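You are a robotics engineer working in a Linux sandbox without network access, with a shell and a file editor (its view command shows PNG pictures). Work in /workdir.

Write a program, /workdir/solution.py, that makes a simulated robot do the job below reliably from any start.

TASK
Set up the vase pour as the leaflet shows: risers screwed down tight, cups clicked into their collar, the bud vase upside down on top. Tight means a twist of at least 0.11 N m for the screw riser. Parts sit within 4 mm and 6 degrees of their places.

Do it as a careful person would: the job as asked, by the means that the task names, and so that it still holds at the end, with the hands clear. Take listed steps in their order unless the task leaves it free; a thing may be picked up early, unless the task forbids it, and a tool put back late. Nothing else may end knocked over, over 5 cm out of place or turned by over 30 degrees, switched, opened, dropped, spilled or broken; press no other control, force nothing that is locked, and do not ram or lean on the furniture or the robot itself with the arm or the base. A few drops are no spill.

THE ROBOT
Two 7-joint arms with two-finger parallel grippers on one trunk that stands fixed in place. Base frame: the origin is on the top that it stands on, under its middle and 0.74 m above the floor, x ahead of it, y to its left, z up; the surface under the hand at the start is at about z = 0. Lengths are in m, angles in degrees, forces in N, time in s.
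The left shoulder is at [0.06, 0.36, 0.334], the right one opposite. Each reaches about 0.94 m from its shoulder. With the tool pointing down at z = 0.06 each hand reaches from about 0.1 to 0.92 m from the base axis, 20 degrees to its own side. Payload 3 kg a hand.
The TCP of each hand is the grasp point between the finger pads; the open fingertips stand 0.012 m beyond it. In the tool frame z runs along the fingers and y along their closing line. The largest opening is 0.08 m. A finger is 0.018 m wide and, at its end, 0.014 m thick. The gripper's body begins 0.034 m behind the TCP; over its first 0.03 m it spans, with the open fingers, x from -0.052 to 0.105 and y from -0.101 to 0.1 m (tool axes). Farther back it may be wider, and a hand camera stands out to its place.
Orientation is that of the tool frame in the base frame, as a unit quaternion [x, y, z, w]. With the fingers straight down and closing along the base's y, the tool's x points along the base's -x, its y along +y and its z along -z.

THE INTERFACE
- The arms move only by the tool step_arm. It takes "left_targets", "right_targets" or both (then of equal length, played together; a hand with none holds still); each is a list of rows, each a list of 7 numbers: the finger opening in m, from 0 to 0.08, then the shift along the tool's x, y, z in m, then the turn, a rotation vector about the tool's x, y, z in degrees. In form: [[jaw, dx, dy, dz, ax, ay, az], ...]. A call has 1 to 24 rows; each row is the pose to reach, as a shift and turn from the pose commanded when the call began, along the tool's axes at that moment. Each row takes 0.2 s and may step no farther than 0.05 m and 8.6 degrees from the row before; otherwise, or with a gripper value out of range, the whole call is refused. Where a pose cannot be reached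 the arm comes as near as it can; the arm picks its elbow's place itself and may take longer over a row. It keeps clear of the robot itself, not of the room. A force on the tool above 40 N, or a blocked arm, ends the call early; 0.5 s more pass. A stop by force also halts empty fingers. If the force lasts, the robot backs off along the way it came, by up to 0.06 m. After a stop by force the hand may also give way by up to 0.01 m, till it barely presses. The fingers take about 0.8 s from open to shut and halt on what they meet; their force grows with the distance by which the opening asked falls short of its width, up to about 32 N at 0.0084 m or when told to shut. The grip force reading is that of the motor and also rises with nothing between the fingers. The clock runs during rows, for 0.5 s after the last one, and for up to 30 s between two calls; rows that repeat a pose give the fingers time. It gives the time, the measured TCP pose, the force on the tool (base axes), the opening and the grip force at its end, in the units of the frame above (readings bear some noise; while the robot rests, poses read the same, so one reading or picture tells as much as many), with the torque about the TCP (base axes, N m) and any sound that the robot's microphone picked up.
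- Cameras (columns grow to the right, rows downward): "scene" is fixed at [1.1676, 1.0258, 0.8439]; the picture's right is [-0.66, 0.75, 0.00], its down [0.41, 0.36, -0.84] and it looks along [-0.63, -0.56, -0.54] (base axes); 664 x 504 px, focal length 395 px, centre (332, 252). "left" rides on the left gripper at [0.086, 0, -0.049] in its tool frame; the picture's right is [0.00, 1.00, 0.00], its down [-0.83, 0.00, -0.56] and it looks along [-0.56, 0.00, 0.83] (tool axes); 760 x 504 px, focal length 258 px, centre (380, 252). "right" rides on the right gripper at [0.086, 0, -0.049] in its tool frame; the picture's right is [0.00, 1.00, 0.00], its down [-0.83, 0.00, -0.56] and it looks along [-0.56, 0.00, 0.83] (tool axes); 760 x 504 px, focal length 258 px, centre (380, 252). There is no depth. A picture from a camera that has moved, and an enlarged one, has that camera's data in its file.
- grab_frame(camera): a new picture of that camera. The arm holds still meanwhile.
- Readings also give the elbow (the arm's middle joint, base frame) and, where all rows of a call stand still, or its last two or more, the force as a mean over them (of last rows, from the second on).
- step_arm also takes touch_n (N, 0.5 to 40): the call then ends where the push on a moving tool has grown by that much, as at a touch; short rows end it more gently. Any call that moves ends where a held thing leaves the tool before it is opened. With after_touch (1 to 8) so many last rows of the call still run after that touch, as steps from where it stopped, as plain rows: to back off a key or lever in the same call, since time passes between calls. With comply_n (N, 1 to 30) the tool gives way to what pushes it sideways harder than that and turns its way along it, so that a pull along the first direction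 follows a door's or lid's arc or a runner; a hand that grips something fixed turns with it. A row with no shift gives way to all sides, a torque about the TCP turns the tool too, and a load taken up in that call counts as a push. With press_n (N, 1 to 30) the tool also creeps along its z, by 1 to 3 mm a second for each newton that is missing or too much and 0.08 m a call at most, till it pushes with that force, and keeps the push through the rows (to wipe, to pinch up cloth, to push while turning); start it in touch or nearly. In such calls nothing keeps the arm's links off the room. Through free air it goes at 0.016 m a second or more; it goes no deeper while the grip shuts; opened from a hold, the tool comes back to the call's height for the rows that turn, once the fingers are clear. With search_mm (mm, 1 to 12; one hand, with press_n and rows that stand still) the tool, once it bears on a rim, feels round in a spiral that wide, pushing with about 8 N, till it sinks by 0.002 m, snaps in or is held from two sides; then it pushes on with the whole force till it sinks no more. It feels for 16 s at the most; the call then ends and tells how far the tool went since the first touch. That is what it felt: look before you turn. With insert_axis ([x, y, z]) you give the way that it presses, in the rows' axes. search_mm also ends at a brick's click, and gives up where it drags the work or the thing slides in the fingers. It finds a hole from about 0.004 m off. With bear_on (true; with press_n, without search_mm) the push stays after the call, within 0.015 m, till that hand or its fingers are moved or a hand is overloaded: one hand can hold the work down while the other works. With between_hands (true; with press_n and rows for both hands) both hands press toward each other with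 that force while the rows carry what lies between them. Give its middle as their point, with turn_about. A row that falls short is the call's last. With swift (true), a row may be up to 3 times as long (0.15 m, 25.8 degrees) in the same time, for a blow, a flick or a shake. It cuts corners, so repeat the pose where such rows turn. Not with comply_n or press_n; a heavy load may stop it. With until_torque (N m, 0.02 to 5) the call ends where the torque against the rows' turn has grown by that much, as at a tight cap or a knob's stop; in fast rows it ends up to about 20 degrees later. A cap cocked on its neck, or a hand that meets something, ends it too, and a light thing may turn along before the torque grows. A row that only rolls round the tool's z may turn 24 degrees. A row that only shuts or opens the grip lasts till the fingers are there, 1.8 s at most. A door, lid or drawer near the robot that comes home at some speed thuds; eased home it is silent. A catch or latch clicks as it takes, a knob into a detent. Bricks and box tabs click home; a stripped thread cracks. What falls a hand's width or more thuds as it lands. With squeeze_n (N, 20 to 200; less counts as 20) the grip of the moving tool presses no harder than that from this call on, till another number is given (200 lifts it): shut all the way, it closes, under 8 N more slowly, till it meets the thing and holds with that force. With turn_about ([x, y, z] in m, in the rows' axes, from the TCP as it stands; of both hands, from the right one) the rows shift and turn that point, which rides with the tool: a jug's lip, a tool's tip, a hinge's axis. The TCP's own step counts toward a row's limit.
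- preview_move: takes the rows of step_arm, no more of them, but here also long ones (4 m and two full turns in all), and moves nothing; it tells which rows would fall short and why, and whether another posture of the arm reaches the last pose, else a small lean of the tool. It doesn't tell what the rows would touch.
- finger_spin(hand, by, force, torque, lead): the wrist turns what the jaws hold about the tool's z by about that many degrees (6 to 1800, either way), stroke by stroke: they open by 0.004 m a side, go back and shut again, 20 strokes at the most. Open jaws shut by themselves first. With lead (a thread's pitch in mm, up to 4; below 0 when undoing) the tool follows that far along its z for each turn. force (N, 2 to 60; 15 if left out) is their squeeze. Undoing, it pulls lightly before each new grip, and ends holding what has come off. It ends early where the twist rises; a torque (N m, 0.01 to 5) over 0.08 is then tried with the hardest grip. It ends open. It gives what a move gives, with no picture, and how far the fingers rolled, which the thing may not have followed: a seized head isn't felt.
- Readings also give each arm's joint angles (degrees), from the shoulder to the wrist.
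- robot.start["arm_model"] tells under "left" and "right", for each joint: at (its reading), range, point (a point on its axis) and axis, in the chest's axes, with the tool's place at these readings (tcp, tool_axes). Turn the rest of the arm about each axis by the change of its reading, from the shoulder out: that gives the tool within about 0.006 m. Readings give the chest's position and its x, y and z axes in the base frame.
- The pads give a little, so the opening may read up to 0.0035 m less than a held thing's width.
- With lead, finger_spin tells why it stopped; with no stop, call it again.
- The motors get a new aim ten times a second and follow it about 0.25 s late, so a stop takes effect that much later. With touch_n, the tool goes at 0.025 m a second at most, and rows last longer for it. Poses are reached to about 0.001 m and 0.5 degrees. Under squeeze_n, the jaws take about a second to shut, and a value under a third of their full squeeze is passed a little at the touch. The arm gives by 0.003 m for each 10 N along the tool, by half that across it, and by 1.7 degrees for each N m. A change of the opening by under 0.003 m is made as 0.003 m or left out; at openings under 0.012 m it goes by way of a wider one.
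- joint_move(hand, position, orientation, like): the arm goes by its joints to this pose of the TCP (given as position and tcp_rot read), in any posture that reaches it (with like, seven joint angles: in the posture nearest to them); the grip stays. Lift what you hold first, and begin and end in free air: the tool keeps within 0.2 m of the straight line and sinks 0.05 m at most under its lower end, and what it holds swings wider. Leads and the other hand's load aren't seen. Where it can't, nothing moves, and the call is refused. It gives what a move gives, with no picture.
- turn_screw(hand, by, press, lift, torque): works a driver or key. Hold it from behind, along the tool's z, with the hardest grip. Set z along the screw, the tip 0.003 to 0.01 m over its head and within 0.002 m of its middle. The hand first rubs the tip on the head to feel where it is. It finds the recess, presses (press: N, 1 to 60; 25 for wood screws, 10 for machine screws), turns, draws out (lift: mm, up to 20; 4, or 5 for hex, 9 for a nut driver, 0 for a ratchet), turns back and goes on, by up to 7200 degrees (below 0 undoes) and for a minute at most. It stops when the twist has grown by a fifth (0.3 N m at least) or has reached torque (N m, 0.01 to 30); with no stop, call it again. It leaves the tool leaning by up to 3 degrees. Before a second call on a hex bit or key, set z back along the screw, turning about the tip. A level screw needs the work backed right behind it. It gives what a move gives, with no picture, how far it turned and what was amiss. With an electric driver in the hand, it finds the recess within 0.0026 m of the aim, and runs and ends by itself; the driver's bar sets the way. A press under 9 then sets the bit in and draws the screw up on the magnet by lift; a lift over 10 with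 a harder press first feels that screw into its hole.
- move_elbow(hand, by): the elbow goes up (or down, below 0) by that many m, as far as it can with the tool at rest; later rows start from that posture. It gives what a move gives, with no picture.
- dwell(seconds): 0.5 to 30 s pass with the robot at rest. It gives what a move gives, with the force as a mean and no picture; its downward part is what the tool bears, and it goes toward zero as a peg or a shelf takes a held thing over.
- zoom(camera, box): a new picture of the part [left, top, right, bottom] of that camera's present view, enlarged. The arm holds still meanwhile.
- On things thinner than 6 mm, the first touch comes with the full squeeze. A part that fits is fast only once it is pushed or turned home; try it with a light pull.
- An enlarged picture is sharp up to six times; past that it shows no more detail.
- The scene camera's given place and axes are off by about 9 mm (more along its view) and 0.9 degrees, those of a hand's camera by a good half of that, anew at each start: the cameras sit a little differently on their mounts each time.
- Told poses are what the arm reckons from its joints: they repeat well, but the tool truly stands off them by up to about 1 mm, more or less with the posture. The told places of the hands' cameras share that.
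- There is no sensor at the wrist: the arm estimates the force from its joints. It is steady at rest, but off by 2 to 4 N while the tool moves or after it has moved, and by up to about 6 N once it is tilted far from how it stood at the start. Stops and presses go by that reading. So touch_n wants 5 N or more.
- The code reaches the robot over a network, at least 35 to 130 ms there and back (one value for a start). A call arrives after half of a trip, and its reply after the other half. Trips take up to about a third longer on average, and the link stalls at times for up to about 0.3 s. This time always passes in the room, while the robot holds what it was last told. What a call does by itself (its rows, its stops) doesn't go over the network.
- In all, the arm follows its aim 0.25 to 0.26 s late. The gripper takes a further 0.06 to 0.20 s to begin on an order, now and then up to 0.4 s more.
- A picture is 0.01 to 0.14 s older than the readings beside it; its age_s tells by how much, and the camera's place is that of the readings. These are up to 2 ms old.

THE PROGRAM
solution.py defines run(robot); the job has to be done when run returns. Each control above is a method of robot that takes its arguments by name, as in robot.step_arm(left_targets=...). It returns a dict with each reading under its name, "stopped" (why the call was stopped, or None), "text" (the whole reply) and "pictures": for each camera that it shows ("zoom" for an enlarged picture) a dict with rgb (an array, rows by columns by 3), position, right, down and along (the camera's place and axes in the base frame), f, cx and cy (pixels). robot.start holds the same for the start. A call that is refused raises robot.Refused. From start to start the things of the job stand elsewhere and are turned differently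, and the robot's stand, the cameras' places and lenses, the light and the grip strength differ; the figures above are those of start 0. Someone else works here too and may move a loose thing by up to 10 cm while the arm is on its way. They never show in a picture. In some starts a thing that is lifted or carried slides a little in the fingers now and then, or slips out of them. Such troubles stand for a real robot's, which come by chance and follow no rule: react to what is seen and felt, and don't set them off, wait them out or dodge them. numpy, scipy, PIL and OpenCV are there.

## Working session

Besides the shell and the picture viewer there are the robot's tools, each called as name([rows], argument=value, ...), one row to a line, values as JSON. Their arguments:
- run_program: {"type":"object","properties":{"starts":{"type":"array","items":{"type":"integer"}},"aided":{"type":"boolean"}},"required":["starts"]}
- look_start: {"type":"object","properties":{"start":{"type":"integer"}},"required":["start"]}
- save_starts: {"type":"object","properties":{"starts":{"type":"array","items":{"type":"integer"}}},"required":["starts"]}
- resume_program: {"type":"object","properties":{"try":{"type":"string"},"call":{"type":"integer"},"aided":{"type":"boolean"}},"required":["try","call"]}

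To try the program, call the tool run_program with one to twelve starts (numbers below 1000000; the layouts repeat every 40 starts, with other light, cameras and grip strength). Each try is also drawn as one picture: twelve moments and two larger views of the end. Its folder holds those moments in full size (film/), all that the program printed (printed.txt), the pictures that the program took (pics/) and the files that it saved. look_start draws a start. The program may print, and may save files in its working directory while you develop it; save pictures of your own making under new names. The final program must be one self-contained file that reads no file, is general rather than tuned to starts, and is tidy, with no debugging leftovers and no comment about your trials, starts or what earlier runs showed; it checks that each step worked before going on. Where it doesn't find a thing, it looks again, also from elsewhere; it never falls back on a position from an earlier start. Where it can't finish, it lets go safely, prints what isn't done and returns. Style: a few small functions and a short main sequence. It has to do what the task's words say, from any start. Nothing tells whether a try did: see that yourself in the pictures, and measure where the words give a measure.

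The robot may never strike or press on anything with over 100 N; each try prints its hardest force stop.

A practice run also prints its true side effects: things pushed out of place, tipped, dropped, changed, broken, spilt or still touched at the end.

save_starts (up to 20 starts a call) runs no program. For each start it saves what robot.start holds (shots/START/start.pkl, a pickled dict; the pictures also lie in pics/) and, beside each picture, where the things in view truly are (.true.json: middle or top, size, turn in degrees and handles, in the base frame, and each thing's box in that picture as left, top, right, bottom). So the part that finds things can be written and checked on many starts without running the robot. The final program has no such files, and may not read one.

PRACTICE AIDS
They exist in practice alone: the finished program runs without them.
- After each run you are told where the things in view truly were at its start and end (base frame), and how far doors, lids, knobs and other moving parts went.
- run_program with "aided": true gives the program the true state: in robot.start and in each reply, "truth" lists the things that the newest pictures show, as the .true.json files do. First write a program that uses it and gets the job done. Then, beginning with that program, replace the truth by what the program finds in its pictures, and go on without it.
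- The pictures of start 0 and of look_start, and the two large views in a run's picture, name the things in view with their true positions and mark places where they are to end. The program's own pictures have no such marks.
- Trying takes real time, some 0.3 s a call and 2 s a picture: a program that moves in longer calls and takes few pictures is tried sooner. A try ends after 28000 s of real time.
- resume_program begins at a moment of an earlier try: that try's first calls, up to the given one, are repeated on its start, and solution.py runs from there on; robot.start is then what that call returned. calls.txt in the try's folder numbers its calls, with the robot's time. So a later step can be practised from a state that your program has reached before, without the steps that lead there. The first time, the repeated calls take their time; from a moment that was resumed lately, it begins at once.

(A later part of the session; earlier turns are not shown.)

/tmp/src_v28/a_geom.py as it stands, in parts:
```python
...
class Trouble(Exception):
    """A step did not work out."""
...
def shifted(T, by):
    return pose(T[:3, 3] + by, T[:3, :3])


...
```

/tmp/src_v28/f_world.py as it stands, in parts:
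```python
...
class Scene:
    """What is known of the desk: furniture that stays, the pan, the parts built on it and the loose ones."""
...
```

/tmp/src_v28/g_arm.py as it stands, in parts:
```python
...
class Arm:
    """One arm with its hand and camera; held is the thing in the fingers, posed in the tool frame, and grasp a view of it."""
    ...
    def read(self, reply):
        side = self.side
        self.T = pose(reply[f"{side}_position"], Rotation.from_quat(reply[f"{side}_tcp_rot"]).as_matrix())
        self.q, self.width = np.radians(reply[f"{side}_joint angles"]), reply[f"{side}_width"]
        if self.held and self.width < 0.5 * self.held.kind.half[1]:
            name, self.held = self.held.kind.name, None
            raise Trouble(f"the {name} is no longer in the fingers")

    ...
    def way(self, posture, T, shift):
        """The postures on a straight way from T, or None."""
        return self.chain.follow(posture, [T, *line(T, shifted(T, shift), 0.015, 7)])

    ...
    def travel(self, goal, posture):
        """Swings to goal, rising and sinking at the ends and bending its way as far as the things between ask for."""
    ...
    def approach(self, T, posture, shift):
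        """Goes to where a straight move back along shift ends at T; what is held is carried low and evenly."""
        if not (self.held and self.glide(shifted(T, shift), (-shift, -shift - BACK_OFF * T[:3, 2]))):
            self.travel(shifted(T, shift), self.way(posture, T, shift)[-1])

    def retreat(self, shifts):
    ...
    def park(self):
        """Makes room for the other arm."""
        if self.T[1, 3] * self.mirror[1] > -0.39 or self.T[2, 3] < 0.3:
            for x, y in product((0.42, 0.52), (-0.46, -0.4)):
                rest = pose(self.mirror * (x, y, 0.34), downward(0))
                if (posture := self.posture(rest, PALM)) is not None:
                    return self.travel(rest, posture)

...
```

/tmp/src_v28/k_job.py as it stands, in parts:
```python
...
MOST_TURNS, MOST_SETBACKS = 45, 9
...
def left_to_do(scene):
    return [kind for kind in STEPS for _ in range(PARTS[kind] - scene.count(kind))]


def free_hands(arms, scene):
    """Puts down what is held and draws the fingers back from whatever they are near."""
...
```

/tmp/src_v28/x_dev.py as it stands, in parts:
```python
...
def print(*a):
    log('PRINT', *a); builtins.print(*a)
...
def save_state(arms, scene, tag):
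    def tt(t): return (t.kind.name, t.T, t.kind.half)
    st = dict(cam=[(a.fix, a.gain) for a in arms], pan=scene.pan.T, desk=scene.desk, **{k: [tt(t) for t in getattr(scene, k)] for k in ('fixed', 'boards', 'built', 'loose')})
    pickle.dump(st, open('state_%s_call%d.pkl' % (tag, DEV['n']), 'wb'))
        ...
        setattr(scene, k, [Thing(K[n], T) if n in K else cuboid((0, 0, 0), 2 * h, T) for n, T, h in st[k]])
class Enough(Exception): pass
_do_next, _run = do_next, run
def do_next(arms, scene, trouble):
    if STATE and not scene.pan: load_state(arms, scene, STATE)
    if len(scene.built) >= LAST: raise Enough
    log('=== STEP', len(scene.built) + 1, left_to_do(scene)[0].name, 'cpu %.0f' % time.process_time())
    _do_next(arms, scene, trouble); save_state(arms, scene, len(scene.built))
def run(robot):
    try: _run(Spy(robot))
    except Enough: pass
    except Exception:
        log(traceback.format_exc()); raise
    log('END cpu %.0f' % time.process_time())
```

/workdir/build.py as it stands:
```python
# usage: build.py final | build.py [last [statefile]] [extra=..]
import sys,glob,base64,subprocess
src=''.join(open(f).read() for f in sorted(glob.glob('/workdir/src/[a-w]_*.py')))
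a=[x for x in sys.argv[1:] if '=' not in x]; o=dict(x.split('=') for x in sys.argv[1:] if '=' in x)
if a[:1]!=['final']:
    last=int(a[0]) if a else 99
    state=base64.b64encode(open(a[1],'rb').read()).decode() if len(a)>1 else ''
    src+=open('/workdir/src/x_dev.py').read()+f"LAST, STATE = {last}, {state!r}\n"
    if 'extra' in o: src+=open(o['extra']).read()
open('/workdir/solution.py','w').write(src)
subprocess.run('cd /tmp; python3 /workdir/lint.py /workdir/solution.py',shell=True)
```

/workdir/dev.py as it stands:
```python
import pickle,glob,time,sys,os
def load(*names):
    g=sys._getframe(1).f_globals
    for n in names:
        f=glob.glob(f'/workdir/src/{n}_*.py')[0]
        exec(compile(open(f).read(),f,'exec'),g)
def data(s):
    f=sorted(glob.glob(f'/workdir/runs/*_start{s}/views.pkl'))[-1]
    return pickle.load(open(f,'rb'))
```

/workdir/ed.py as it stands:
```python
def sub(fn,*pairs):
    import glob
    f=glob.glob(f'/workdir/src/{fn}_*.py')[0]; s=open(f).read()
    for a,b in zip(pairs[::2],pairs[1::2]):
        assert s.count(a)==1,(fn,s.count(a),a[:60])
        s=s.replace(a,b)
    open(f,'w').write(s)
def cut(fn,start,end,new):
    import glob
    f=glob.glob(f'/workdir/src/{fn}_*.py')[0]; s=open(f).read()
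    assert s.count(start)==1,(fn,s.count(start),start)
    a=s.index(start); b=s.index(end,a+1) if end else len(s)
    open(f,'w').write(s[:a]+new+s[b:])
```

```bash
cd /workdir; cat src/a_geom.py src/b_kin.py; cat lint.py
```

```text
"""Builds the pouring rig of the leaflet: risers, canvas, level, wide cup, collar, slim cup, vase."""
from contextlib import suppress
from dataclasses import dataclass, replace
from functools import cached_property
from itertools import product

import cv2
import numpy as np
from scipy.optimize import least_squares
from scipy.spatial.transform import Rotation

X, Y, Z = np.eye(3)
OPEN = 0.08
ANY_MOTION = np.eye(6)
FLAT_MOTION, LEVEL_MOTION = ANY_MOTION[[0, 1, 5]], ANY_MOTION[[0, 1, 2, 5]]


class Trouble(Exception):
    """A step did not work out."""


class Refusal(Trouble):
    """The robot would not take a call."""


class Blocked(Trouble):
    """Something is in the room that a hand needs; that room is given by the points in it."""

    def __init__(self, text, room):
        super().__init__(text)
        self.room = np.reshape(room, (-1, 3))


# ---------------------------------------------------------------- geometry

def unit(v):
    v = np.asarray(v, float)
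    return v / (np.linalg.norm(v, axis=-1, keepdims=True) + 1e-12)


def turn(axis, degrees):
    return Rotation.from_rotvec(unit(axis) * np.radians(degrees)).as_matrix()


def heading(degrees):
    return turn(Z, degrees) @ X


def bearing(v):
    return np.degrees(np.arctan2(v[1], v[0]))


def angle(a, b):
    return np.degrees(np.arccos(np.clip(unit(a) @ unit(b), -1, 1)))


def flat_gap(a, b):
    return np.linalg.norm((a - b)[:2])


def wrap(degrees, period=360):
    return (degrees + period / 2) % period - period / 2


def axes(z, x=None):
    """A rotation whose z axis is z and whose x axis is as near to x as can be."""
    z = unit(z)
    x = np.eye(3)[np.argmin(np.abs(z))] if x is None else x
    x = unit(x - z * (x @ z))
    return np.column_stack([x, np.cross(z, x), z])


def pose(p=(0, 0, 0), rot=np.eye(3)):
    T = np.eye(4)
    T[:3, :3], T[:3, 3] = rot, p
    return T


FLIP = pose(rot=turn(X, 180))


def shifted(T, by):
    return pose(T[:3, 3] + by, T[:3, :3])


def apply(T, points):
    return np.asarray(points) @ T[:3, :3].T + T[:3, 3]


def inverse(T):
    return pose(-T[:3, :3].T @ T[:3, 3], T[:3, :3].T)


def nudge(v):
    """The small motion given by three shifts and a rotation vector."""
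    return pose(v[:3], Rotation.from_rotvec(v[3:6]).as_matrix())


def downward(yaw, pitch=0):
    """Fingers down; at yaw 0 the camera looks ahead, and pitch swings it back."""
    return turn(Z, yaw) @ turn(Y, pitch) @ np.diag([-1.0, 1.0, -1.0])


def raised(T, level):
    return shifted(T, Z * max(level - T[2, 3], 0))


def line(A, B, step, degrees):
    """Evenly spaced poses from A (left out) to B."""
    shift = B[:3, 3] - A[:3, 3]
    spin = Rotation.from_matrix(A[:3, :3].T @ B[:3, :3]).as_rotvec()
    n = max(1, int(np.ceil(max(np.linalg.norm(shift) / step, np.degrees(np.linalg.norm(spin)) / degrees))))
    return [pose(A[:3, 3] + shift * t, A[:3, :3] @ Rotation.from_rotvec(spin * t).as_matrix())
            for t in np.arange(1, n + 1) / n]


def arch(A, B, level, step, degrees):
    """Poses from A (left out) up to level, across and down to B."""
    stops = [A, raised(A, level), raised(B, level), B]
    return np.array([T for a, b in zip(stops, stops[1:]) if np.any(a != b) for T in line(a, b, step, degrees)] or [B])
# ---------------------------------------------------------------- arm kinematics

class Chain:
    """One arm's kinematics, for a batch of postures at a time."""

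    def __init__(self, start, side):
        model = start["arm_model"][side]
        chest = pose(start["chest position"], np.transpose(start["chest axes"]))
        self.zero, self.limits = np.radians(model["at"]), np.radians(model["range"])
        self.points, self.axes = apply(chest, model["point"]), unit(model["axis"]) @ chest[:3, :3].T
        tool = Rotation.from_matrix(np.transpose(model["tool_axes"])).as_matrix()
        self.tool = chest @ pose(model["tcp"], tool)
        self.cross = np.array([np.cross(np.eye(3), a) for a in self.axes])

    def forward(self, q):
        """Tool poses, and a point and the direction of every joint's axis."""
        rot, shift = np.broadcast_to(np.eye(3), (len(q), 3, 3)), np.zeros((len(q), 3))
        points, directions = [], []
        for point, axis, K, a in zip(self.points, self.axes, self.cross, (q - self.zero).T[:, :, None, None]):
            points.append(rot @ point + shift)
            directions.append(rot @ axis)
            rot = rot @ (np.eye(3) + np.sin(a) * K + (1 - np.cos(a)) * (K @ K))
            shift = points[-1] - rot @ point
        T = np.tile(np.eye(4), (len(q), 1, 1))
        T[:, :3, :3], T[:, :3, 3] = rot, shift
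        return T @ self.tool, np.stack(points, 1), np.stack(directions, 1)

    def solve(self, q, goal, rounds, free=np.ones(7)):
        """Least joint motion toward goal, as the arm itself does it. Gives postures and which arrived."""
        for _ in range(rounds):
            T, points, directions = self.forward(q)
            spin = Rotation.from_matrix(goal[..., :3, :3] @ T[:, :3, :3].transpose(0, 2, 1)).as_rotvec()
            error = np.hstack([goal[..., :3, 3] - T[:, :3, 3], spin])
            if np.abs(error).max() < 2e-4:
                break
            J = np.concatenate([np.cross(directions, T[:, None, :3, 3] - points), directions], 2) * free[:, None]
            step = (J @ np.linalg.solve(J.transpose(0, 2, 1) @ J + 1e-4 * np.eye(6), error[..., None]))[..., 0]
            q = q + step / np.maximum(1, np.abs(step).max(1, keepdims=True) / 0.4)
        return q, np.abs(error).max(1) < 1e-3

    def room(self, q):
        """Degrees left to the nearest joint limit or to a stretched elbow."""
        margin = np.minimum(q - self.limits[:, 0], self.limits[:, 1] - q).min(-1)
        return np.minimum(np.degrees(margin), np.degrees(q[..., 3]) - 35)

    def strain(self, q):
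        """A cost for a swung-out elbow, a twisted forearm and joints near their limits."""
        return (q[..., 2] / 1.2) ** 2 + (q[..., 4] / 2) ** 2 + np.maximum(1 - self.room(q) / 25, 0)

    def postures(self, goal):
        """Elbow-up postures that reach goal, the most comfortable first."""
        swivel = np.radians([0, 20, -20, 40, -40, 65, -65])
        q = np.tile(np.radians([0, 15, 0, 110, 0, 60, 0]), (len(swivel), 1))
        wrist = goal[:3, 3] - 0.23 * goal[:3, 2] - self.points[0]
        q[:, 0], q[:, 2] = np.arctan2(wrist[1], wrist[0]) * self.axes[0, 2] - swivel, swivel
        have = self.forward(q[:1])[0][0]
        twist = Rotation.from_matrix(have[:3, :3].T @ goal[:3, :3]).as_quat()
        q[:, 6] += 2 * np.arctan2(twist[2], twist[3]) * np.sign(self.axes[6] @ self.tool[:3, 2])
        q, arrived = self.solve(q, goal, 25, np.array([1.0, 1, 0, 1, 1, 1, 1]))
        middle = self.limits.mean(1)
        q = middle + wrap(q - middle, 2 * np.pi)
        return [q[i] for i in np.argsort(self.strain(q)) if arrived[i] and self.room(q[i]) > 8]

    def follow(self, q, poses):
        """The postures that the arm passes through along poses, or None if it cannot follow them."""
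        path, least = [], min(5, self.room(q) - 1)
        for T in poses:
            ahead, arrived = self.solve(q[None], T, 6)
            if not arrived[0] or self.room(ahead[0]) < least or np.abs(ahead[0] - q).max() > 0.5:
                return None
            q = ahead[0]
            path.append(q)
import sys,builtins,dis,types
src=open(sys.argv[1] if len(sys.argv)>1 else 'solution.py').read()
g={'__name__':'x'}; code=compile(src,'solution.py','exec'); import types as _t
m=_t.ModuleType('x'); sys.modules['x']=m; g=m.__dict__; exec(code,g)
used=set()
def walk(c):
    for i in dis.get_instructions(c):
        if i.opname in('LOAD_GLOBAL','LOAD_NAME','LOAD_ATTR','LOAD_METHOD'): used.add(i.argval)
        if i.opname=='LOAD_GLOBAL' and i.argval not in g and not hasattr(builtins,i.argval): print('undefined',i.argval,'in',c.co_name)
    for k in c.co_consts:
        if isinstance(k,types.CodeType): walk(k)
walk(code)
print('unused:',[k for k in g if k not in used and not k.startswith('__')])
```

```bash
cd /workdir; python3 - <<'E'
from ed import *
cut('k','def run(robot):',None,'''def run(robot):
    scene, trouble = Scene(), None
    arms = [Arm(robot, side, scene) for side in ("right", "left")]
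    arms[0].other, arms[1].other = arms[::-1]
    for _ in range(MOST_TURNS):
        if left_to_do(scene) and scene.setbacks < MOST_SETBACKS:
            try:
                do_next(arms, scene, trouble)
                trouble, scene.setbacks = None, 0
            except Exception as latest:  # Whatever it was, the next turn frees the hands and looks again.
                trouble, scene.setbacks = latest, scene.setbacks + 1
                print("Setback:", trouble)
    with suppress(Trouble):
        free_hands(arms, scene)
        for arm in arms:
            arm.park()
    if left_to_do(scene):
        print("Not done:", ", ".join(kind.name for kind in left_to_do(scene)))
''')
sub('x' if 0 else 'g','''            self.travel(shifted(T, shift), self.way(posture, T, shift)[-1])
''','''            way = self.way(posture, T, shift)
            self.travel(shifted(T, shift), posture if way is None else way[-1])
''')
s=open('src/x_dev.py').read()
s=s.replace("class Enough(Exception): pass","class Enough(BaseException): pass")
s=s.replace("    _do_next(arms, scene, trouble); save_state(arms, scene, len(scene.built))","""    try: _do_next(arms, scene, trouble)
    except Trouble: raise
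    except Exception:
        print('BUG', traceback.format_exc()); raise
    save_state(arms, scene, len(scene.built))""")
open('src/x_dev.py','w').write(s)
E
sed -n '/def approach/,/def retreat/p' src/g_arm.py
```

```text
    def approach(self, T, posture, shift):
        """Goes to where a straight move back along shift ends at T; what is held is carried low and evenly."""
        if not (self.held and self.glide(shifted(T, shift), (-shift, -shift - BACK_OFF * T[:3, 2]))):
            way = self.way(posture, T, shift)
            self.travel(shifted(T, shift), posture if way is None else way[-1])

    def retreat(self, shifts):
```

```bash
cd /workdir; python3 - <<'E'
from ed import *
sub('g','''            way = self.way(posture, T, shift)
            self.travel(shifted(T, shift), posture if way is None else way[-1])
''','''            if (way := self.way(posture, T, shift)) is None:
                raise Trouble(f"the {self.side} hand cannot come in straight")
            self.travel(shifted(T, shift), way[-1])
''')
E
python3 mock.py 1 2>&1 | tail -2; python3 build.py; rm -rf /tmp/src_v29; cp -r src /tmp/src_v29
```

```text
   carry 0.115 turn 105 [([0.44, 0.27], 5, 'out'), ([0.55, 0.42], 15, 'out')] t 6
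1 sim 1173 s, calls 271, pics 92, cpu 26 built 10
unused: []
```

run_program(starts=[40,43,44,46,48,51,53,55,47,52,56,59], aided=true)

```text
start 40: the program ran to its end; ended at 1547 s after 535 calls; force stops 0; side effects: none; picture: runs/029_start40/film.png
truly, at the start (base frame, m): drip pan middle [0.529, 0.01, 0.014], turned -153.0 degrees; white canvas middle [0.583, 0.303, 0.045], turned 88.0 degrees; pocket level middle [0.6, -0.212, 0.023], turned -173.0 degrees; wide cup middle [0.395, 0.333, 0.047], turned -55.0 degrees; bud vase middle [0.377, 0.509, 0.027], turned -168.0 degrees; screw riser middle [0.679, -0.376, 0.026], turned -74.0 degrees; screw riser middle [0.662, -0.277, 0.026], turned 133.0 degrees; screw riser middle [0.571, -0.392, 0.026], turned 23.0 degrees; screw riser middle [0.591, -0.274, 0.026], turned 149.0 degrees; cup collar middle [0.472, -0.363, 0.022], turned 97.0 degrees; slim cup middle [0.511, -0.241, 0.026], turned 176.0 degrees; parts board middle [0.54, -0.295, 0.005], turned 97.0 degrees; parts board middle [0.533, 0.305, 0.025], turned 88.0 degrees; paint-stained t-shirt middle [0.29, -0.535, 0.054], its own corners (two of the hem, then the upper outer ends) [[0.269, -0.629, 0.002], [0.273, -0.592, 0.001], [0.368, -0.633, 0.021], [0.306, -0.63, 0.002]], the middle of its top edge [0.289, -0.486, 0.099], 12% lying open; leaflet middle [0.19, 0.039, 0.133], turned 82.0 degrees
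truly, at the end (base frame, m): drip pan middle [0.526, 0.009, 0.014], turned -156.0 degrees; white canvas middle [0.526, 0.009, 0.057], turned -156.0 degrees; pocket level middle [0.599, 0.041, 0.079], turned 114.0 degrees; wide cup middle [0.525, 0.009, 0.102], turned -25.0 degrees; bud vase middle [0.527, 0.009, 0.214], turned 120.0 degrees; screw riser middle [0.483, -0.052, 0.035], turned -149.0 degrees; screw riser middle [0.6, -0.001, 0.035], turned 179.0 degrees; screw riser middle [0.452, 0.018, 0.035], turned -166.0 degrees; cup collar middle [0.525, 0.009, 0.142], turned 111.0 degrees; slim cup middle [0.525, 0.009, 0.201], turned -164.0 degrees; paint-stained t-shirt middle [0.29, -0.535, 0.054], its own corners (two of the hem, then the upper outer ends) [[0.269, -0.629, 0.002], [0.273, -0.592, 0.001], [0.368, -0.633, 0.021], [0.306, -0.63, 0.002]], the middle of its top edge [0.289, -0.486, 0.099], 12% lying open; parts board middle [0.533, 0.305, 0.025], turned 88.0 degrees; parts board middle [0.54, -0.295, 0.005], turned 97.0 degrees

start 43: the program ran to its end; ended at 1617 s after 565 calls; force stops 0; side effects: none; picture: runs/029_start43/film.png
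truly, at the start (base frame, m): drip pan middle [0.56, 0.06, 0.014], turned 90.0 degrees; white canvas middle [0.625, 0.354, 0.045], turned 89.0 degrees; pocket level middle [0.703, -0.217, 0.023], turned 128.0 degrees; wide cup middle [0.458, 0.293, 0.047], turned 174.0 degrees; bud vase middle [0.332, 0.343, 0.028], turned -166.0 degrees; screw riser middle [0.648, -0.109, 0.021], turned 173.0 degrees; screw riser middle [0.562, -0.228, 0.026], turned 45.0 degrees; screw riser middle [0.624, -0.244, 0.026], turned -103.0 degrees; screw riser middle [0.7, -0.315, 0.026], turned 8.0 degrees; cup collar middle [0.534, -0.309, 0.022], turned 96.0 degrees; slim cup middle [0.55, -0.143, 0.026], turned 47.0 degrees; parts board middle [0.601, -0.241, 0.005], turned 96.0 degrees; parts board middle [0.575, 0.355, 0.025], turned 89.0 degrees; paint-stained t-shirt middle [0.34, -0.485, 0.054], its own corners (two of the hem, then the upper outer ends) [[0.319, -0.579, 0.002], [0.323, -0.542, 0.001], [0.418, -0.583, 0.021], [0.356, -0.58, 0.002]], the middle of its top edge [0.339, -0.436, 0.099], 12% lying open; leaflet middle [0.267, -0.043, 0.133], turned 80.0 degrees
truly, at the end (base frame, m): drip pan middle [0.558, 0.055, 0.014], turned 88.0 degrees; white canvas middle [0.559, 0.057, 0.057], turned 88.0 degrees; pocket level middle [0.555, -0.023, 0.079], turned 178.0 degrees; wide cup middle [0.558, 0.056, 0.102], turned -156.0 degrees; bud vase middle [0.559, 0.056, 0.214], turned -91.0 degrees; screw riser middle [0.594, -0.01, 0.035], turned 13.0 degrees; screw riser middle [0.522, 0.121, 0.035], turned -161.0 degrees; screw riser middle [0.599, 0.118, 0.035], turned -131.0 degrees; screw riser middle [0.517, -0.007, 0.035], turned 1.0 degrees; cup collar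 middle [0.558, 0.056, 0.142], turned 112.0 degrees; slim cup middle [0.558, 0.056, 0.201], turned -179.0 degrees; paint-stained t-shirt middle [0.34, -0.485, 0.054], its own corners (two of the hem, then the upper outer ends) [[0.319, -0.579, 0.002], [0.323, -0.542, 0.001], [0.418, -0.583, 0.021], [0.356, -0.58, 0.002]], the middle of its top edge [0.339, -0.436, 0.099], 12% lying open; parts board middle [0.575, 0.355, 0.025], turned 89.0 degrees; parts board middle [0.601, -0.241, 0.005], turned 96.0 degrees
Setback: no room to handle the riser
Setback: no room to carry the canvas

start 44: the program ran to its end; ended at 1562 s after 559 calls; force stops 0; side effects: none; picture: runs/029_start44/film.png
truly, at the start (base frame, m): drip pan middle [0.546, 0.072, 0.014], turned 94.0 degrees; white canvas middle [0.639, 0.385, 0.045], turned 93.0 degrees; pocket level middle [0.694, -0.209, 0.023], turned 18.0 degrees; wide cup middle [0.377, 0.446, 0.038], turned 143.0 degrees; bud vase middle [0.455, 0.306, 0.061], turned -67.0 degrees; screw riser middle [0.695, -0.283, 0.026], turned 120.0 degrees; screw riser middle [0.634, -0.303, 0.026], turned 149.0 degrees; screw riser middle [0.56, -0.235, 0.026], turned 163.0 degrees; screw riser middle [0.598, -0.089, 0.017], turned -72.0 degrees; cup collar middle [0.671, -0.13, 0.022], turned 17.0 degrees; slim cup middle [0.539, -0.164, 0.026], turned -123.0 degrees; parts board middle [0.583, -0.241, 0.005], turned 106.0 degrees; paint-stained t-shirt middle [0.34, -0.485, 0.054], its own corners (two of the hem, then the upper outer ends) [[0.319, -0.579, 0.002], [0.323, -0.542, 0.001], [0.418, -0.584, 0.021], [0.356, -0.58, 0.002]], the middle of its top edge [0.339, -0.436, 0.099], 12% lying open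; leaflet middle [0.237, 0.014, 0.133], turned 95.0 degrees; parts board middle [0.589, 0.383, 0.025], turned 93.0 degrees
truly, at the end (base frame, m): drip pan middle [0.546, 0.069, 0.014], turned 91.0 degrees; white canvas middle [0.545, 0.069, 0.057], turned 91.0 degrees; pocket level middle [0.548, -0.011, 0.079], turned 1.0 degrees; wide cup middle [0.544, 0.069, 0.102], turned 143.0 degrees; bud vase middle [0.545, 0.068, 0.214], turned -128.0 degrees; screw riser middle [0.508, 0.004, 0.035], turned 13.0 degrees; screw riser middle [0.585, 0.005, 0.035], turned 43.0 degrees; screw riser middle [0.506, 0.132, 0.035], turned -164.0 degrees; screw riser middle [0.583, 0.133, 0.035], turned -78.0 degrees; cup collar middle [0.544, 0.069, 0.142], turned 17.0 degrees; slim cup middle [0.544, 0.069, 0.201], turned -151.0 degrees; paint-stained t-shirt middle [0.34, -0.485, 0.054], its own corners (two of the hem, then the upper outer ends) [[0.319, -0.579, 0.002], [0.323, -0.542, 0.001], [0.418, -0.584, 0.021], [0.356, -0.58, 0.002]], the middle of its top edge [0.339, -0.436, 0.099], 12% lying open; parts board middle [0.589, 0.383, 0.025], turned 93.0 degrees; parts board middle [0.583, -0.241, 0.005], turned 106.0 degrees
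Setback: no room to handle the riser
Setback: no room to carry the canvas

start 46: the program ran to its end; ended at 1691 s after 680 calls; force stops 1, the hardest at 40 N; side effects: none; picture: runs/029_start46/film.png
truly, at the start (base frame, m): drip pan middle [0.571, -0.049, 0.014], turned -6.0 degrees; white canvas middle [0.646, 0.263, 0.045], turned 100.0 degrees; pocket level middle [0.557, -0.222, 0.023], turned -23.0 degrees; wide cup middle [0.483, 0.173, 0.047], turned 154.0 degrees; bud vase middle [0.363, 0.297, 0.028], turned 100.0 degrees; screw riser middle [0.658, -0.394, 0.026], turned 165.0 degrees; screw riser middle [0.697, -0.255, 0.026], turned -147.0 degrees; screw riser middle [0.626, -0.308, 0.026], turned -175.0 degrees; screw riser middle [0.698, -0.336, 0.026], turned 131.0 degrees; cup collar middle [0.566, -0.417, 0.022], turned -4.0 degrees; slim cup middle [0.55, -0.277, 0.026], turned 49.0 degrees; parts board middle [0.596, 0.254, 0.025], turned 100.0 degrees; parts board middle [0.588, -0.333, 0.005], turned 75.0 degrees; paint-stained t-shirt middle [0.34, -0.585, 0.054], its own corners (two of the hem, then the upper outer ends) [[0.319, -0.679, 0.002], [0.323, -0.642, 0.001], [0.418, -0.683, 0.021], [0.356, -0.68, 0.002]], the middle of its top edge [0.339, -0.536, 0.099], 12% lying open
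truly, at the end (base frame, m): drip pan middle [0.567, -0.056, 0.014], turned -9.0 degrees; white canvas middle [0.566, -0.054, 0.057], turned 171.0 degrees; pocket level middle [0.487, -0.043, 0.079], turned 81.0 degrees; wide cup middle [0.567, -0.056, 0.102], turned 154.0 degrees; bud vase middle [0.565, -0.055, 0.214], turned 0.0 degrees; screw riser middle [0.624, -0.104, 0.035], turned 57.0 degrees; screw riser middle [0.498, -0.084, 0.035], turned -105.0 degrees; cup collar middle [0.567, -0.056, 0.142], turned 9.0 degrees; slim cup middle [0.567, -0.056, 0.201], turned 57.0 degrees; paint-stained t-shirt middle [0.34, -0.585, 0.054], its own corners (two of the hem, then the upper outer ends) [[0.319, -0.679, 0.002], [0.323, -0.642, 0.001], [0.418, -0.683, 0.021], [0.356, -0.68, 0.002]], the middle of its top edge [0.339, -0.536, 0.099], 12% lying open; parts board middle [0.588, -0.333, 0.005], turned 75.0 degrees; parts board middle [0.596, 0.254, 0.025], turned 100.0 degrees
Setback: the riser has slid in the fingers
Setback: no room to handle the riser
Setback: the right hand was held up
Setback: the slim cup is no longer in the fingers
Setback: the collar has moved
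Setback: the left hand was held up
Setback: the vase is no longer in the fingers

start 48: the program ran to its end; ended at 1477 s after 475 calls; force stops 0; side effects: none; picture: runs/029_start48/film.png
truly, at the start (base frame, m): drip pan middle [0.571, 0.059, 0.014], turned 4.0 degrees; white canvas middle [0.648, 0.325, 0.045], turned 80.0 degrees; pocket level middle [0.665, -0.19, 0.023], turned 166.0 degrees; wide cup middle [0.488, 0.256, 0.047], turned -96.0 degrees; bud vase middle [0.372, 0.362, 0.052], turned 1.0 degrees; screw riser middle [0.717, -0.126, 0.017], turned 70.0 degrees; screw riser middle [0.749, -0.324, 0.017], turned -24.0 degrees; screw riser middle [0.552, -0.135, 0.026], turned 12.0 degrees; screw riser middle [0.572, -0.254, 0.026], turned 153.0 degrees; cup collar middle [0.497, -0.249, 0.022], turned -99.0 degrees; slim cup middle [0.548, -0.309, 0.026], turned 82.0 degrees; paint-stained t-shirt middle [0.34, -0.485, 0.054], its own corners (two of the hem, then the upper outer ends) [[0.319, -0.579, 0.002], [0.323, -0.542, 0.001], [0.418, -0.583, 0.021], [0.356, -0.58, 0.002]], the middle of its top edge [0.339, -0.436, 0.099], 12% lying open; parts board middle [0.579, -0.246, 0.005], turned 76.0 degrees; leaflet middle [0.292, 0.103, 0.133], turned 90.0 degrees; parts board middle [0.598, 0.334, 0.025], turned 80.0 degrees
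truly, at the end (base frame, m): drip pan middle [0.569, 0.055, 0.014], turned 2.0 degrees; white canvas middle [0.591, 0.146, 0.042], turned 167.0 degrees; pocket level middle [0.664, -0.19, 0.023], turned 166.0 degrees; wide cup middle [0.526, 0.5, 0.038], turned -38.0 degrees; bud vase middle [0.372, 0.362, 0.052], turned 1.0 degrees; screw riser middle [0.634, 0.018, 0.035], turned 36.0 degrees; screw riser middle [0.506, 0.015, 0.035], turned -59.0 degrees; screw riser middle [0.504, 0.092, 0.035], turned -136.0 degrees; screw riser middle [0.632, 0.095, 0.035], turned -149.0 degrees; cup collar middle [0.496, -0.249, 0.022], turned -99.0 degrees; slim cup middle [0.548, -0.309, 0.026], turned 82.0 degrees; paint-stained t-shirt middle [0.34, -0.485, 0.054], its own corners (two of the hem, then the upper outer ends) [[0.319, -0.579, 0.002], [0.323, -0.542, 0.001], [0.418, -0.583, 0.021], [0.356, -0.58, 0.002]], the middle of its top edge [0.339, -0.436, 0.099], 12% lying open; parts board middle [0.578, -0.247, 0.005], turned 76.0 degrees; parts board middle [0.599, 0.334, 0.025], turned 80.0 degrees
Setback: the right hand was held up
Setback: the canvas is not where it was
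Setback: no room to carry the canvas
Setback: no room to carry the canvas
Setback: the wide cup has moved
Setback: no room to carry the canvas
Setback: no room to carry the canvas
Setback: nothing can be moved out of the way
Setback: no room to carry the canvas
Setback: nothing can be moved out of the way
Not done: canvas, level, wide cup, collar, slim cup, vase

start 51: the program ran to its end; ended at 1728 s after 655 calls; force stops 0; side effects: none; picture: runs/029_start51/film.png
truly, at the start (base frame, m): drip pan middle [0.504, -0.054, 0.014], turned 89.0 degrees; white canvas middle [0.552, 0.258, 0.045], turned 89.0 degrees; pocket level middle [0.646, -0.265, 0.023], turned 158.0 degrees; wide cup middle [0.414, 0.179, 0.047], turned 76.0 degrees; bud vase middle [0.414, 0.348, 0.061], turned 3.0 degrees; screw riser middle [0.676, -0.425, 0.026], turned -138.0 degrees; screw riser middle [0.638, -0.346, 0.026], turned 47.0 degrees; screw riser middle [0.503, -0.251, 0.026], turned 75.0 degrees; screw riser middle [0.515, -0.321, 0.026], turned -129.0 degrees; cup collar middle [0.466, -0.403, 0.022], turned 94.0 degrees; slim cup middle [0.453, -0.328, 0.026], turned 50.0 degrees; parts board middle [0.537, -0.337, 0.005], turned 94.0 degrees; parts board middle [0.502, 0.258, 0.025], turned 89.0 degrees; paint-stained t-shirt middle [0.29, -0.585, 0.054], its own corners (two of the hem, then the upper outer ends) [[0.269, -0.679, 0.002], [0.273, -0.642, 0.001], [0.368, -0.683, 0.021], [0.306, -0.68, 0.002]], the middle of its top edge [0.289, -0.536, 0.099], 12% lying open; leaflet middle [0.219, -0.005, 0.133], turned 84.0 degrees
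truly, at the end (base frame, m): drip pan middle [0.503, -0.055, 0.014], turned 88.0 degrees; white canvas middle [0.504, -0.054, 0.057], turned 88.0 degrees; pocket level middle [0.501, -0.135, 0.079], turned 178.0 degrees; wide cup middle [0.504, -0.054, 0.102], turned 31.0 degrees; bud vase middle [0.503, -0.054, 0.214], turned 149.0 degrees; screw riser middle [0.539, -0.121, 0.035], turned -91.0 degrees; screw riser middle [0.462, -0.118, 0.035], turned 31.0 degrees; screw riser middle [0.543, 0.007, 0.035], turned -83.0 degrees; cup collar middle [0.504, -0.054, 0.142], turned 124.0 degrees; slim cup middle [0.504, -0.054, 0.201], turned -180.0 degrees; paint-stained t-shirt middle [0.29, -0.585, 0.054], its own corners (two of the hem, then the upper outer ends) [[0.269, -0.679, 0.002], [0.273, -0.642, 0.001], [0.368, -0.683, 0.021], [0.306, -0.68, 0.002]], the middle of its top edge [0.289, -0.536, 0.099], 12% lying open; parts board middle [0.537, -0.337, 0.005], turned 94.0 degrees; parts board middle [0.502, 0.258, 0.025], turned 89.0 degrees
Setback: the riser has moved
Setback: no room to handle the riser
Setback: the wide cup has slid in the fingers
Setback: the wide cup has slid in the fingers

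start 53: the program ran to its end; ended at 1686 s after 632 calls; force stops 0; side effects: none; picture: runs/029_start53/film.png
truly, at the start (base frame, m): drip pan middle [0.547, 0.036, 0.014], turned -168.0 degrees; white canvas middle [0.58, 0.3, 0.045], turned 90.0 degrees; pocket level middle [0.619, -0.2, 0.023], turned 57.0 degrees; wide cup middle [0.435, 0.257, 0.047], turned -75.0 degrees; bud vase middle [0.308, 0.313, 0.052], turned -105.0 degrees; screw riser middle [0.455, -0.169, 0.026], turned 150.0 degrees; screw riser middle [0.557, -0.34, 0.026], turned 8.0 degrees; screw riser middle [0.534, -0.205, 0.026], turned 35.0 degrees; screw riser middle [0.622, -0.333, 0.026], turned 47.0 degrees; cup collar middle [0.469, -0.345, 0.022], turned 23.0 degrees; slim cup middle [0.453, -0.263, 0.026], turned -96.0 degrees; parts board middle [0.53, 0.3, 0.025], turned 90.0 degrees; parts board middle [0.494, -0.276, 0.005], turned 86.0 degrees; paint-stained t-shirt middle [0.29, -0.535, 0.054], its own corners (two of the hem, then the upper outer ends) [[0.269, -0.629, 0.002], [0.273, -0.592, 0.001], [0.368, -0.634, 0.021], [0.306, -0.63, 0.002]], the middle of its top edge [0.289, -0.486, 0.099], 12% lying open
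truly, at the end (base frame, m): drip pan middle [0.545, 0.036, 0.014], turned -170.0 degrees; white canvas middle [0.547, 0.037, 0.057], turned -170.0 degrees; pocket level middle [0.626, 0.05, 0.079], turned 99.0 degrees; wide cup middle [0.546, 0.038, 0.102], turned -105.0 degrees; bud vase middle [0.546, 0.037, 0.214], turned 164.0 degrees; screw riser middle [0.602, 0.085, 0.035], turned 148.0 degrees; screw riser middle [0.476, 0.064, 0.035], turned 5.0 degrees; screw riser middle [0.615, 0.009, 0.035], turned 164.0 degrees; screw riser middle [0.489, -0.012, 0.035], turned 178.0 degrees; cup collar middle [0.546, 0.038, 0.142], turned 23.0 degrees; slim cup middle [0.546, 0.038, 0.201], turned -150.0 degrees; paint-stained t-shirt middle [0.29, -0.535, 0.054], its own corners (two of the hem, then the upper outer ends) [[0.269, -0.629, 0.002], [0.273, -0.592, 0.001], [0.368, -0.634, 0.021], [0.306, -0.63, 0.002]], the middle of its top edge [0.289, -0.486, 0.099], 12% lying open; parts board middle [0.53, 0.3, 0.025], turned 90.0 degrees; parts board middle [0.494, -0.276, 0.005], turned 86.0 degrees
Setback: no room to carry the canvas
Setback: the wide cup has slid in the fingers
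Setback: step_arm was refused: row 1 steps farther than a row can; nothing moved
Setback: the vase has slid in the fingers

start 55: the program ran to its end; ended at 1574 s after 590 calls; force stops 0; side effects: none; picture: runs/029_start55/film.png
truly, at the start (base frame, m): drip pan middle [0.555, -0.044, 0.014], turned 91.0 degrees; white canvas middle [0.647, 0.242, 0.045], turned 89.0 degrees; pocket level middle [0.723, -0.236, 0.023], turned 169.0 degrees; wide cup middle [0.434, 0.152, 0.043], turned 85.0 degrees; bud vase middle [0.486, 0.384, 0.056], turned 118.0 degrees; screw riser middle [0.704, -0.423, 0.026], turned -162.0 degrees; screw riser middle [0.608, -0.226, 0.026], turned 8.0 degrees; screw riser middle [0.523, -0.438, 0.026], turned -133.0 degrees; screw riser middle [0.52, -0.242, 0.026], turned 30.0 degrees; cup collar middle [0.541, -0.364, 0.022], turned -76.0 degrees; slim cup middle [0.512, -0.296, 0.067], turned 95.0 degrees; parts board middle [0.595, -0.329, 0.005], turned 95.0 degrees; parts board middle [0.597, 0.242, 0.025], turned 89.0 degrees; paint-stained t-shirt middle [0.34, -0.585, 0.054], its own corners (two of the hem, then the upper outer ends) [[0.319, -0.679, 0.002], [0.323, -0.642, 0.001], [0.418, -0.684, 0.021], [0.356, -0.68, 0.002]], the middle of its top edge [0.339, -0.536, 0.099], 12% lying open; leaflet middle [0.254, -0.033, 0.133], turned 99.0 degrees
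truly, at the end (base frame, m): drip pan middle [0.55, -0.05, 0.014], turned 87.0 degrees; white canvas middle [0.551, -0.049, 0.057], turned 87.0 degrees; pocket level middle [0.547, -0.13, 0.079], turned 177.0 degrees; wide cup middle [0.55, -0.049, 0.102], turned 71.0 degrees; bud vase middle [0.55, -0.051, 0.214], turned -148.0 degrees; screw riser middle [0.586, -0.115, 0.035], turned 58.0 degrees; screw riser middle [0.509, -0.112, 0.035], turned 14.0 degrees; cup collar middle [0.55, -0.049, 0.142], turned -91.0 degrees; slim cup middle [0.55, -0.049, 0.201], turned 94.0 degrees; paint-stained t-shirt middle [0.34, -0.585, 0.054], its own corners (two of the hem, then the upper outer ends) [[0.319, -0.679, 0.002], [0.323, -0.642, 0.001], [0.418, -0.684, 0.021], [0.356, -0.68, 0.002]], the middle of its top edge [0.339, -0.536, 0.099], 12% lying open; parts board middle [0.595, -0.329, 0.005], turned 95.0 degrees; parts board middle [0.597, 0.242, 0.025], turned 89.0 degrees
Setback: no room to handle the riser
Setback: no room to handle the riser
Setback: no room to handle the riser

start 47: the program ran to its end; ended at 1569 s after 567 calls; force stops 0; side effects: none; picture: runs/029_start47/film.png
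truly, at the start (base frame, m): drip pan middle [0.592, 0.062, 0.014], turned -24.0 degrees; white canvas middle [0.633, 0.35, 0.045], turned 91.0 degrees; pocket level middle [0.679, -0.212, 0.023], turned -50.0 degrees; wide cup middle [0.382, 0.379, 0.038], turned -105.0 degrees; bud vase middle [0.493, 0.301, 0.061], turned 6.0 degrees; screw riser middle [0.734, -0.357, 0.017], turned 77.0 degrees; screw riser middle [0.54, -0.134, 0.026], turned -163.0 degrees; screw riser middle [0.612, -0.284, 0.026], turned -150.0 degrees; screw riser middle [0.693, -0.29, 0.026], turned -170.0 degrees; cup collar middle [0.502, -0.295, 0.022], turned -33.0 degrees; slim cup middle [0.559, -0.221, 0.026], turned -122.0 degrees; parts board middle [0.583, 0.35, 0.025], turned 91.0 degrees; parts board middle [0.556, -0.23, 0.005], turned 86.0 degrees; paint-stained t-shirt middle [0.34, -0.485, 0.054], its own corners (two of the hem, then the upper outer ends) [[0.319, -0.579, 0.002], [0.323, -0.542, 0.001], [0.418, -0.583, 0.021], [0.356, -0.58, 0.002]], the middle of its top edge [0.339, -0.436, 0.099], 12% lying open; leaflet middle [0.278, 0.089, 0.133], turned 90.0 degrees
truly, at the end (base frame, m): drip pan middle [0.588, 0.06, 0.014], turned -28.0 degrees; white canvas middle [0.587, 0.061, 0.057], turned 153.0 degrees; pocket level middle [0.517, 0.098, 0.079], turned -118.0 degrees; wide cup middle [0.587, 0.061, 0.102], turned -104.0 degrees; bud vase middle [0.589, 0.06, 0.214], turned 159.0 degrees; screw riser middle [0.513, 0.055, 0.035], turned -123.0 degrees; screw riser middle [0.549, 0.124, 0.035], turned -168.0 degrees; screw riser middle [0.663, 0.064, 0.035], turned -13.0 degrees; screw riser middle [0.627, -0.004, 0.035], turned -27.0 degrees;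 cup collar middle [0.587, 0.061, 0.142], turned -32.0 degrees; slim cup middle [0.587, 0.061, 0.201], turned -150.0 degrees; paint-stained t-shirt middle [0.34, -0.485, 0.054], its own corners (two of the hem, then the upper outer ends) [[0.319, -0.579, 0.002], [0.323, -0.542, 0.001], [0.418, -0.583, 0.021], [0.356, -0.58, 0.002]], the middle of its top edge [0.339, -0.436, 0.099], 12% lying open; parts board middle [0.583, 0.35, 0.025], turned 91.0 degrees; parts board middle [0.556, -0.23, 0.005], turned 86.0 degrees
Setback: no room to carry the canvas

start 52: the program ran to its end; ended at 1687 s after 651 calls; force stops 0; side effects: none; picture: runs/029_start52/film.png
truly, at the start (base frame, m): drip pan middle [0.555, 0.02, 0.014], turned 87.0 degrees; white canvas middle [0.591, 0.313, 0.045], turned 93.0 degrees; pocket level middle [0.682, -0.185, 0.023], turned -145.0 degrees; wide cup middle [0.442, 0.268, 0.047], turned -171.0 degrees; bud vase middle [0.325, 0.299, 0.052], turned 157.0 degrees; screw riser middle [0.623, -0.333, 0.026], turned -62.0 degrees; screw riser middle [0.6, -0.251, 0.026], turned -74.0 degrees; screw riser middle [0.527, -0.212, 0.026], turned 128.0 degrees; screw riser middle [0.583, -0.174, 0.026], turned -39.0 degrees; cup collar middle [0.509, -0.379, 0.022], turned 178.0 degrees; slim cup middle [0.463, -0.244, 0.067], turned 93.0 degrees; parts board middle [0.545, -0.28, 0.005], turned 93.0 degrees; parts board middle [0.541, 0.311, 0.025], turned 93.0 degrees; leaflet middle [0.262, -0.005, 0.133], turned 91.0 degrees; paint-stained t-shirt middle [0.29, -0.535, 0.054], its own corners (two of the hem, then the upper outer ends) [[0.269, -0.629, 0.002], [0.273, -0.592, 0.001], [0.368, -0.634,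 0.021], [0.306, -0.63, 0.002]], the middle of its top edge [0.289, -0.486, 0.099], 12% lying open
truly, at the end (base frame, m): drip pan middle [0.554, 0.018, 0.014], turned 85.0 degrees; white canvas middle [0.554, 0.019, 0.057], turned 85.0 degrees; pocket level middle [0.547, -0.061, 0.079], turned 175.0 degrees; wide cup middle [0.553, 0.019, 0.102], turned -170.0 degrees; bud vase middle [0.554, 0.018, 0.214], turned -7.0 degrees; screw riser middle [0.586, -0.049, 0.035], turned 13.0 degrees; screw riser middle [0.51, -0.042, 0.035], turned -22.0 degrees; cup collar middle [0.553, 0.019, 0.142], turned -166.0 degrees; slim cup middle [0.553, 0.019, 0.201], turned 92.0 degrees; paint-stained t-shirt middle [0.29, -0.535, 0.054], its own corners (two of the hem, then the upper outer ends) [[0.269, -0.629, 0.002], [0.273, -0.592, 0.001], [0.368, -0.634, 0.021], [0.306, -0.63, 0.002]], the middle of its top edge [0.289, -0.486, 0.099], 12% lying open; parts board middle [0.541, 0.311, 0.025], turned 93.0 degrees; parts board middle [0.545, -0.28, 0.005], turned 93.0 degrees
Setback: the riser has slid in the fingers
Setback: the riser is no longer in the fingers
Setback: no room to carry the canvas

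start 56: the program ran to its end; ended at 1818 s after 726 calls; force stops 0; side effects: none; picture: runs/029_start56/film.png
truly, at the start (base frame, m): drip pan middle [0.579, -0.055, 0.014], turned -9.0 degrees; white canvas middle [0.651, 0.228, 0.045], turned 94.0 degrees; pocket level middle [0.672, -0.277, 0.023], turned 15.0 degrees; wide cup middle [0.482, 0.194, 0.047], turned 166.0 degrees; bud vase middle [0.461, 0.404, 0.027], turned 179.0 degrees; screw riser middle [0.657, -0.336, 0.026], turned -88.0 degrees; screw riser middle [0.557, -0.319, 0.026], turned -114.0 degrees; screw riser middle [0.761, -0.375, 0.017], turned -179.0 degrees; screw riser middle [0.526, -0.226, 0.026], turned 60.0 degrees; cup collar middle [0.508, -0.448, 0.02], turned 16.0 degrees; slim cup middle [0.5, -0.29, 0.067], turned 90.0 degrees; parts board middle [0.601, 0.225, 0.025], turned 94.0 degrees; parts board middle [0.58, -0.33, 0.005], turned 90.0 degrees; paint-stained t-shirt middle [0.34, -0.585, 0.054], its own corners (two of the hem, then the upper outer ends) [[0.319, -0.679, 0.002], [0.323, -0.642, 0.001], [0.418, -0.684, 0.021], [0.356, -0.68, 0.002]], the middle of its top edge [0.339, -0.536, 0.099], 12% lying open; leaflet middle [0.249, 0.043, 0.133], turned 91.0 degrees
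truly, at the end (base frame, m): drip pan middle [0.573, -0.058, 0.014], turned -10.0 degrees; white canvas middle [0.573, -0.057, 0.057], turned 170.0 degrees; pocket level middle [0.495, -0.042, 0.079], turned 80.0 degrees; wide cup middle [0.572, -0.057, 0.102], turned 166.0 degrees; bud vase middle [0.574, -0.056, 0.214], turned 165.0 degrees; screw riser middle [0.629, -0.107, 0.035], turned -97.0 degrees; screw riser middle [0.503, -0.084, 0.035], turned -33.0 degrees; cup collar middle [0.572, -0.057, 0.142], turned 76.0 degrees; slim cup middle [0.572, -0.057, 0.201], turned 89.0 degrees; paint-stained t-shirt middle [0.34, -0.585, 0.054], its own corners (two of the hem, then the upper outer ends) [[0.319, -0.679, 0.002], [0.323, -0.642, 0.001], [0.418, -0.684, 0.021], [0.356, -0.68, 0.002]], the middle of its top edge [0.339, -0.536, 0.099], 12% lying open; parts board middle [0.58, -0.33, 0.005], turned 90.0 degrees; parts board middle [0.601, 0.225, 0.025], turned 94.0 degrees
Setback: no room to handle the riser
Setback: the riser is no longer in the fingers
Setback: no room to handle the riser
Setback: the level is no longer in the fingers

start 59: the program ran to its end; ended at 1453 s after 505 calls; force stops 0; side effects: none; picture: runs/029_start59/film.png
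truly, at the start (base frame, m): drip pan middle [0.496, -0.016, 0.014], turned 93.0 degrees; white canvas middle [0.53, 0.25, 0.045], turned 90.0 degrees; pocket level middle [0.626, -0.257, 0.023], turned 174.0 degrees; wide cup middle [0.341, 0.188, 0.047], turned -161.0 degrees; bud vase middle [0.256, 0.325, 0.052], turned 59.0 degrees; screw riser middle [0.581, -0.354, 0.026], turned -132.0 degrees; screw riser middle [0.416, -0.351, 0.026], turned -169.0 degrees; screw riser middle [0.345, -0.166, 0.017], turned 138.0 degrees; screw riser middle [0.521, -0.296, 0.026], turned -53.0 degrees; cup collar middle [0.437, -0.439, 0.022], turned -28.0 degrees; slim cup middle [0.614, -0.419, 0.026], turned -111.0 degrees; parts board middle [0.49, -0.331, 0.005], turned 90.0 degrees; paint-stained t-shirt middle [0.24, -0.585, 0.054], its own corners (two of the hem, then the upper outer ends) [[0.219, -0.679, 0.002], [0.223, -0.642, 0.001], [0.318, -0.683, 0.021], [0.256, -0.68, 0.002]], the middle of its top edge [0.239, -0.536, 0.099], 12% lying open; parts board middle [0.48, 0.25, 0.025], turned 90.0 degrees
truly, at the end (base frame, m): drip pan middle [0.495, -0.019, 0.014], turned 91.0 degrees; white canvas middle [0.496, -0.018, 0.057], turned 91.0 degrees; pocket level middle [0.496, -0.098, 0.079], turned -179.0 degrees; wide cup middle [0.496, -0.018, 0.102], turned -162.0 degrees; bud vase middle [0.496, -0.018, 0.214], turned 46.0 degrees; screw riser middle [0.533, 0.046, 0.035], turned 123.0 degrees; screw riser middle [0.535, -0.082, 0.035], turned -42.0 degrees; screw riser middle [0.458, -0.083, 0.035], turned -179.0 degrees; cup collar middle [0.496, -0.018, 0.142], turned -14.0 degrees; slim cup middle [0.496, -0.018, 0.201], turned -149.0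 degrees; paint-stained t-shirt middle [0.24, -0.585, 0.054], its own corners (two of the hem, then the upper outer ends) [[0.219, -0.679, 0.002], [0.223, -0.642, 0.001], [0.318, -0.683, 0.021], [0.256, -0.68, 0.002]], the middle of its top edge [0.239, -0.536, 0.099], 12% lying open; parts board middle [0.49, -0.331, 0.005], turned 90.0 degrees; parts board middle [0.48, 0.25, 0.025], turned 90.0 degrees
```

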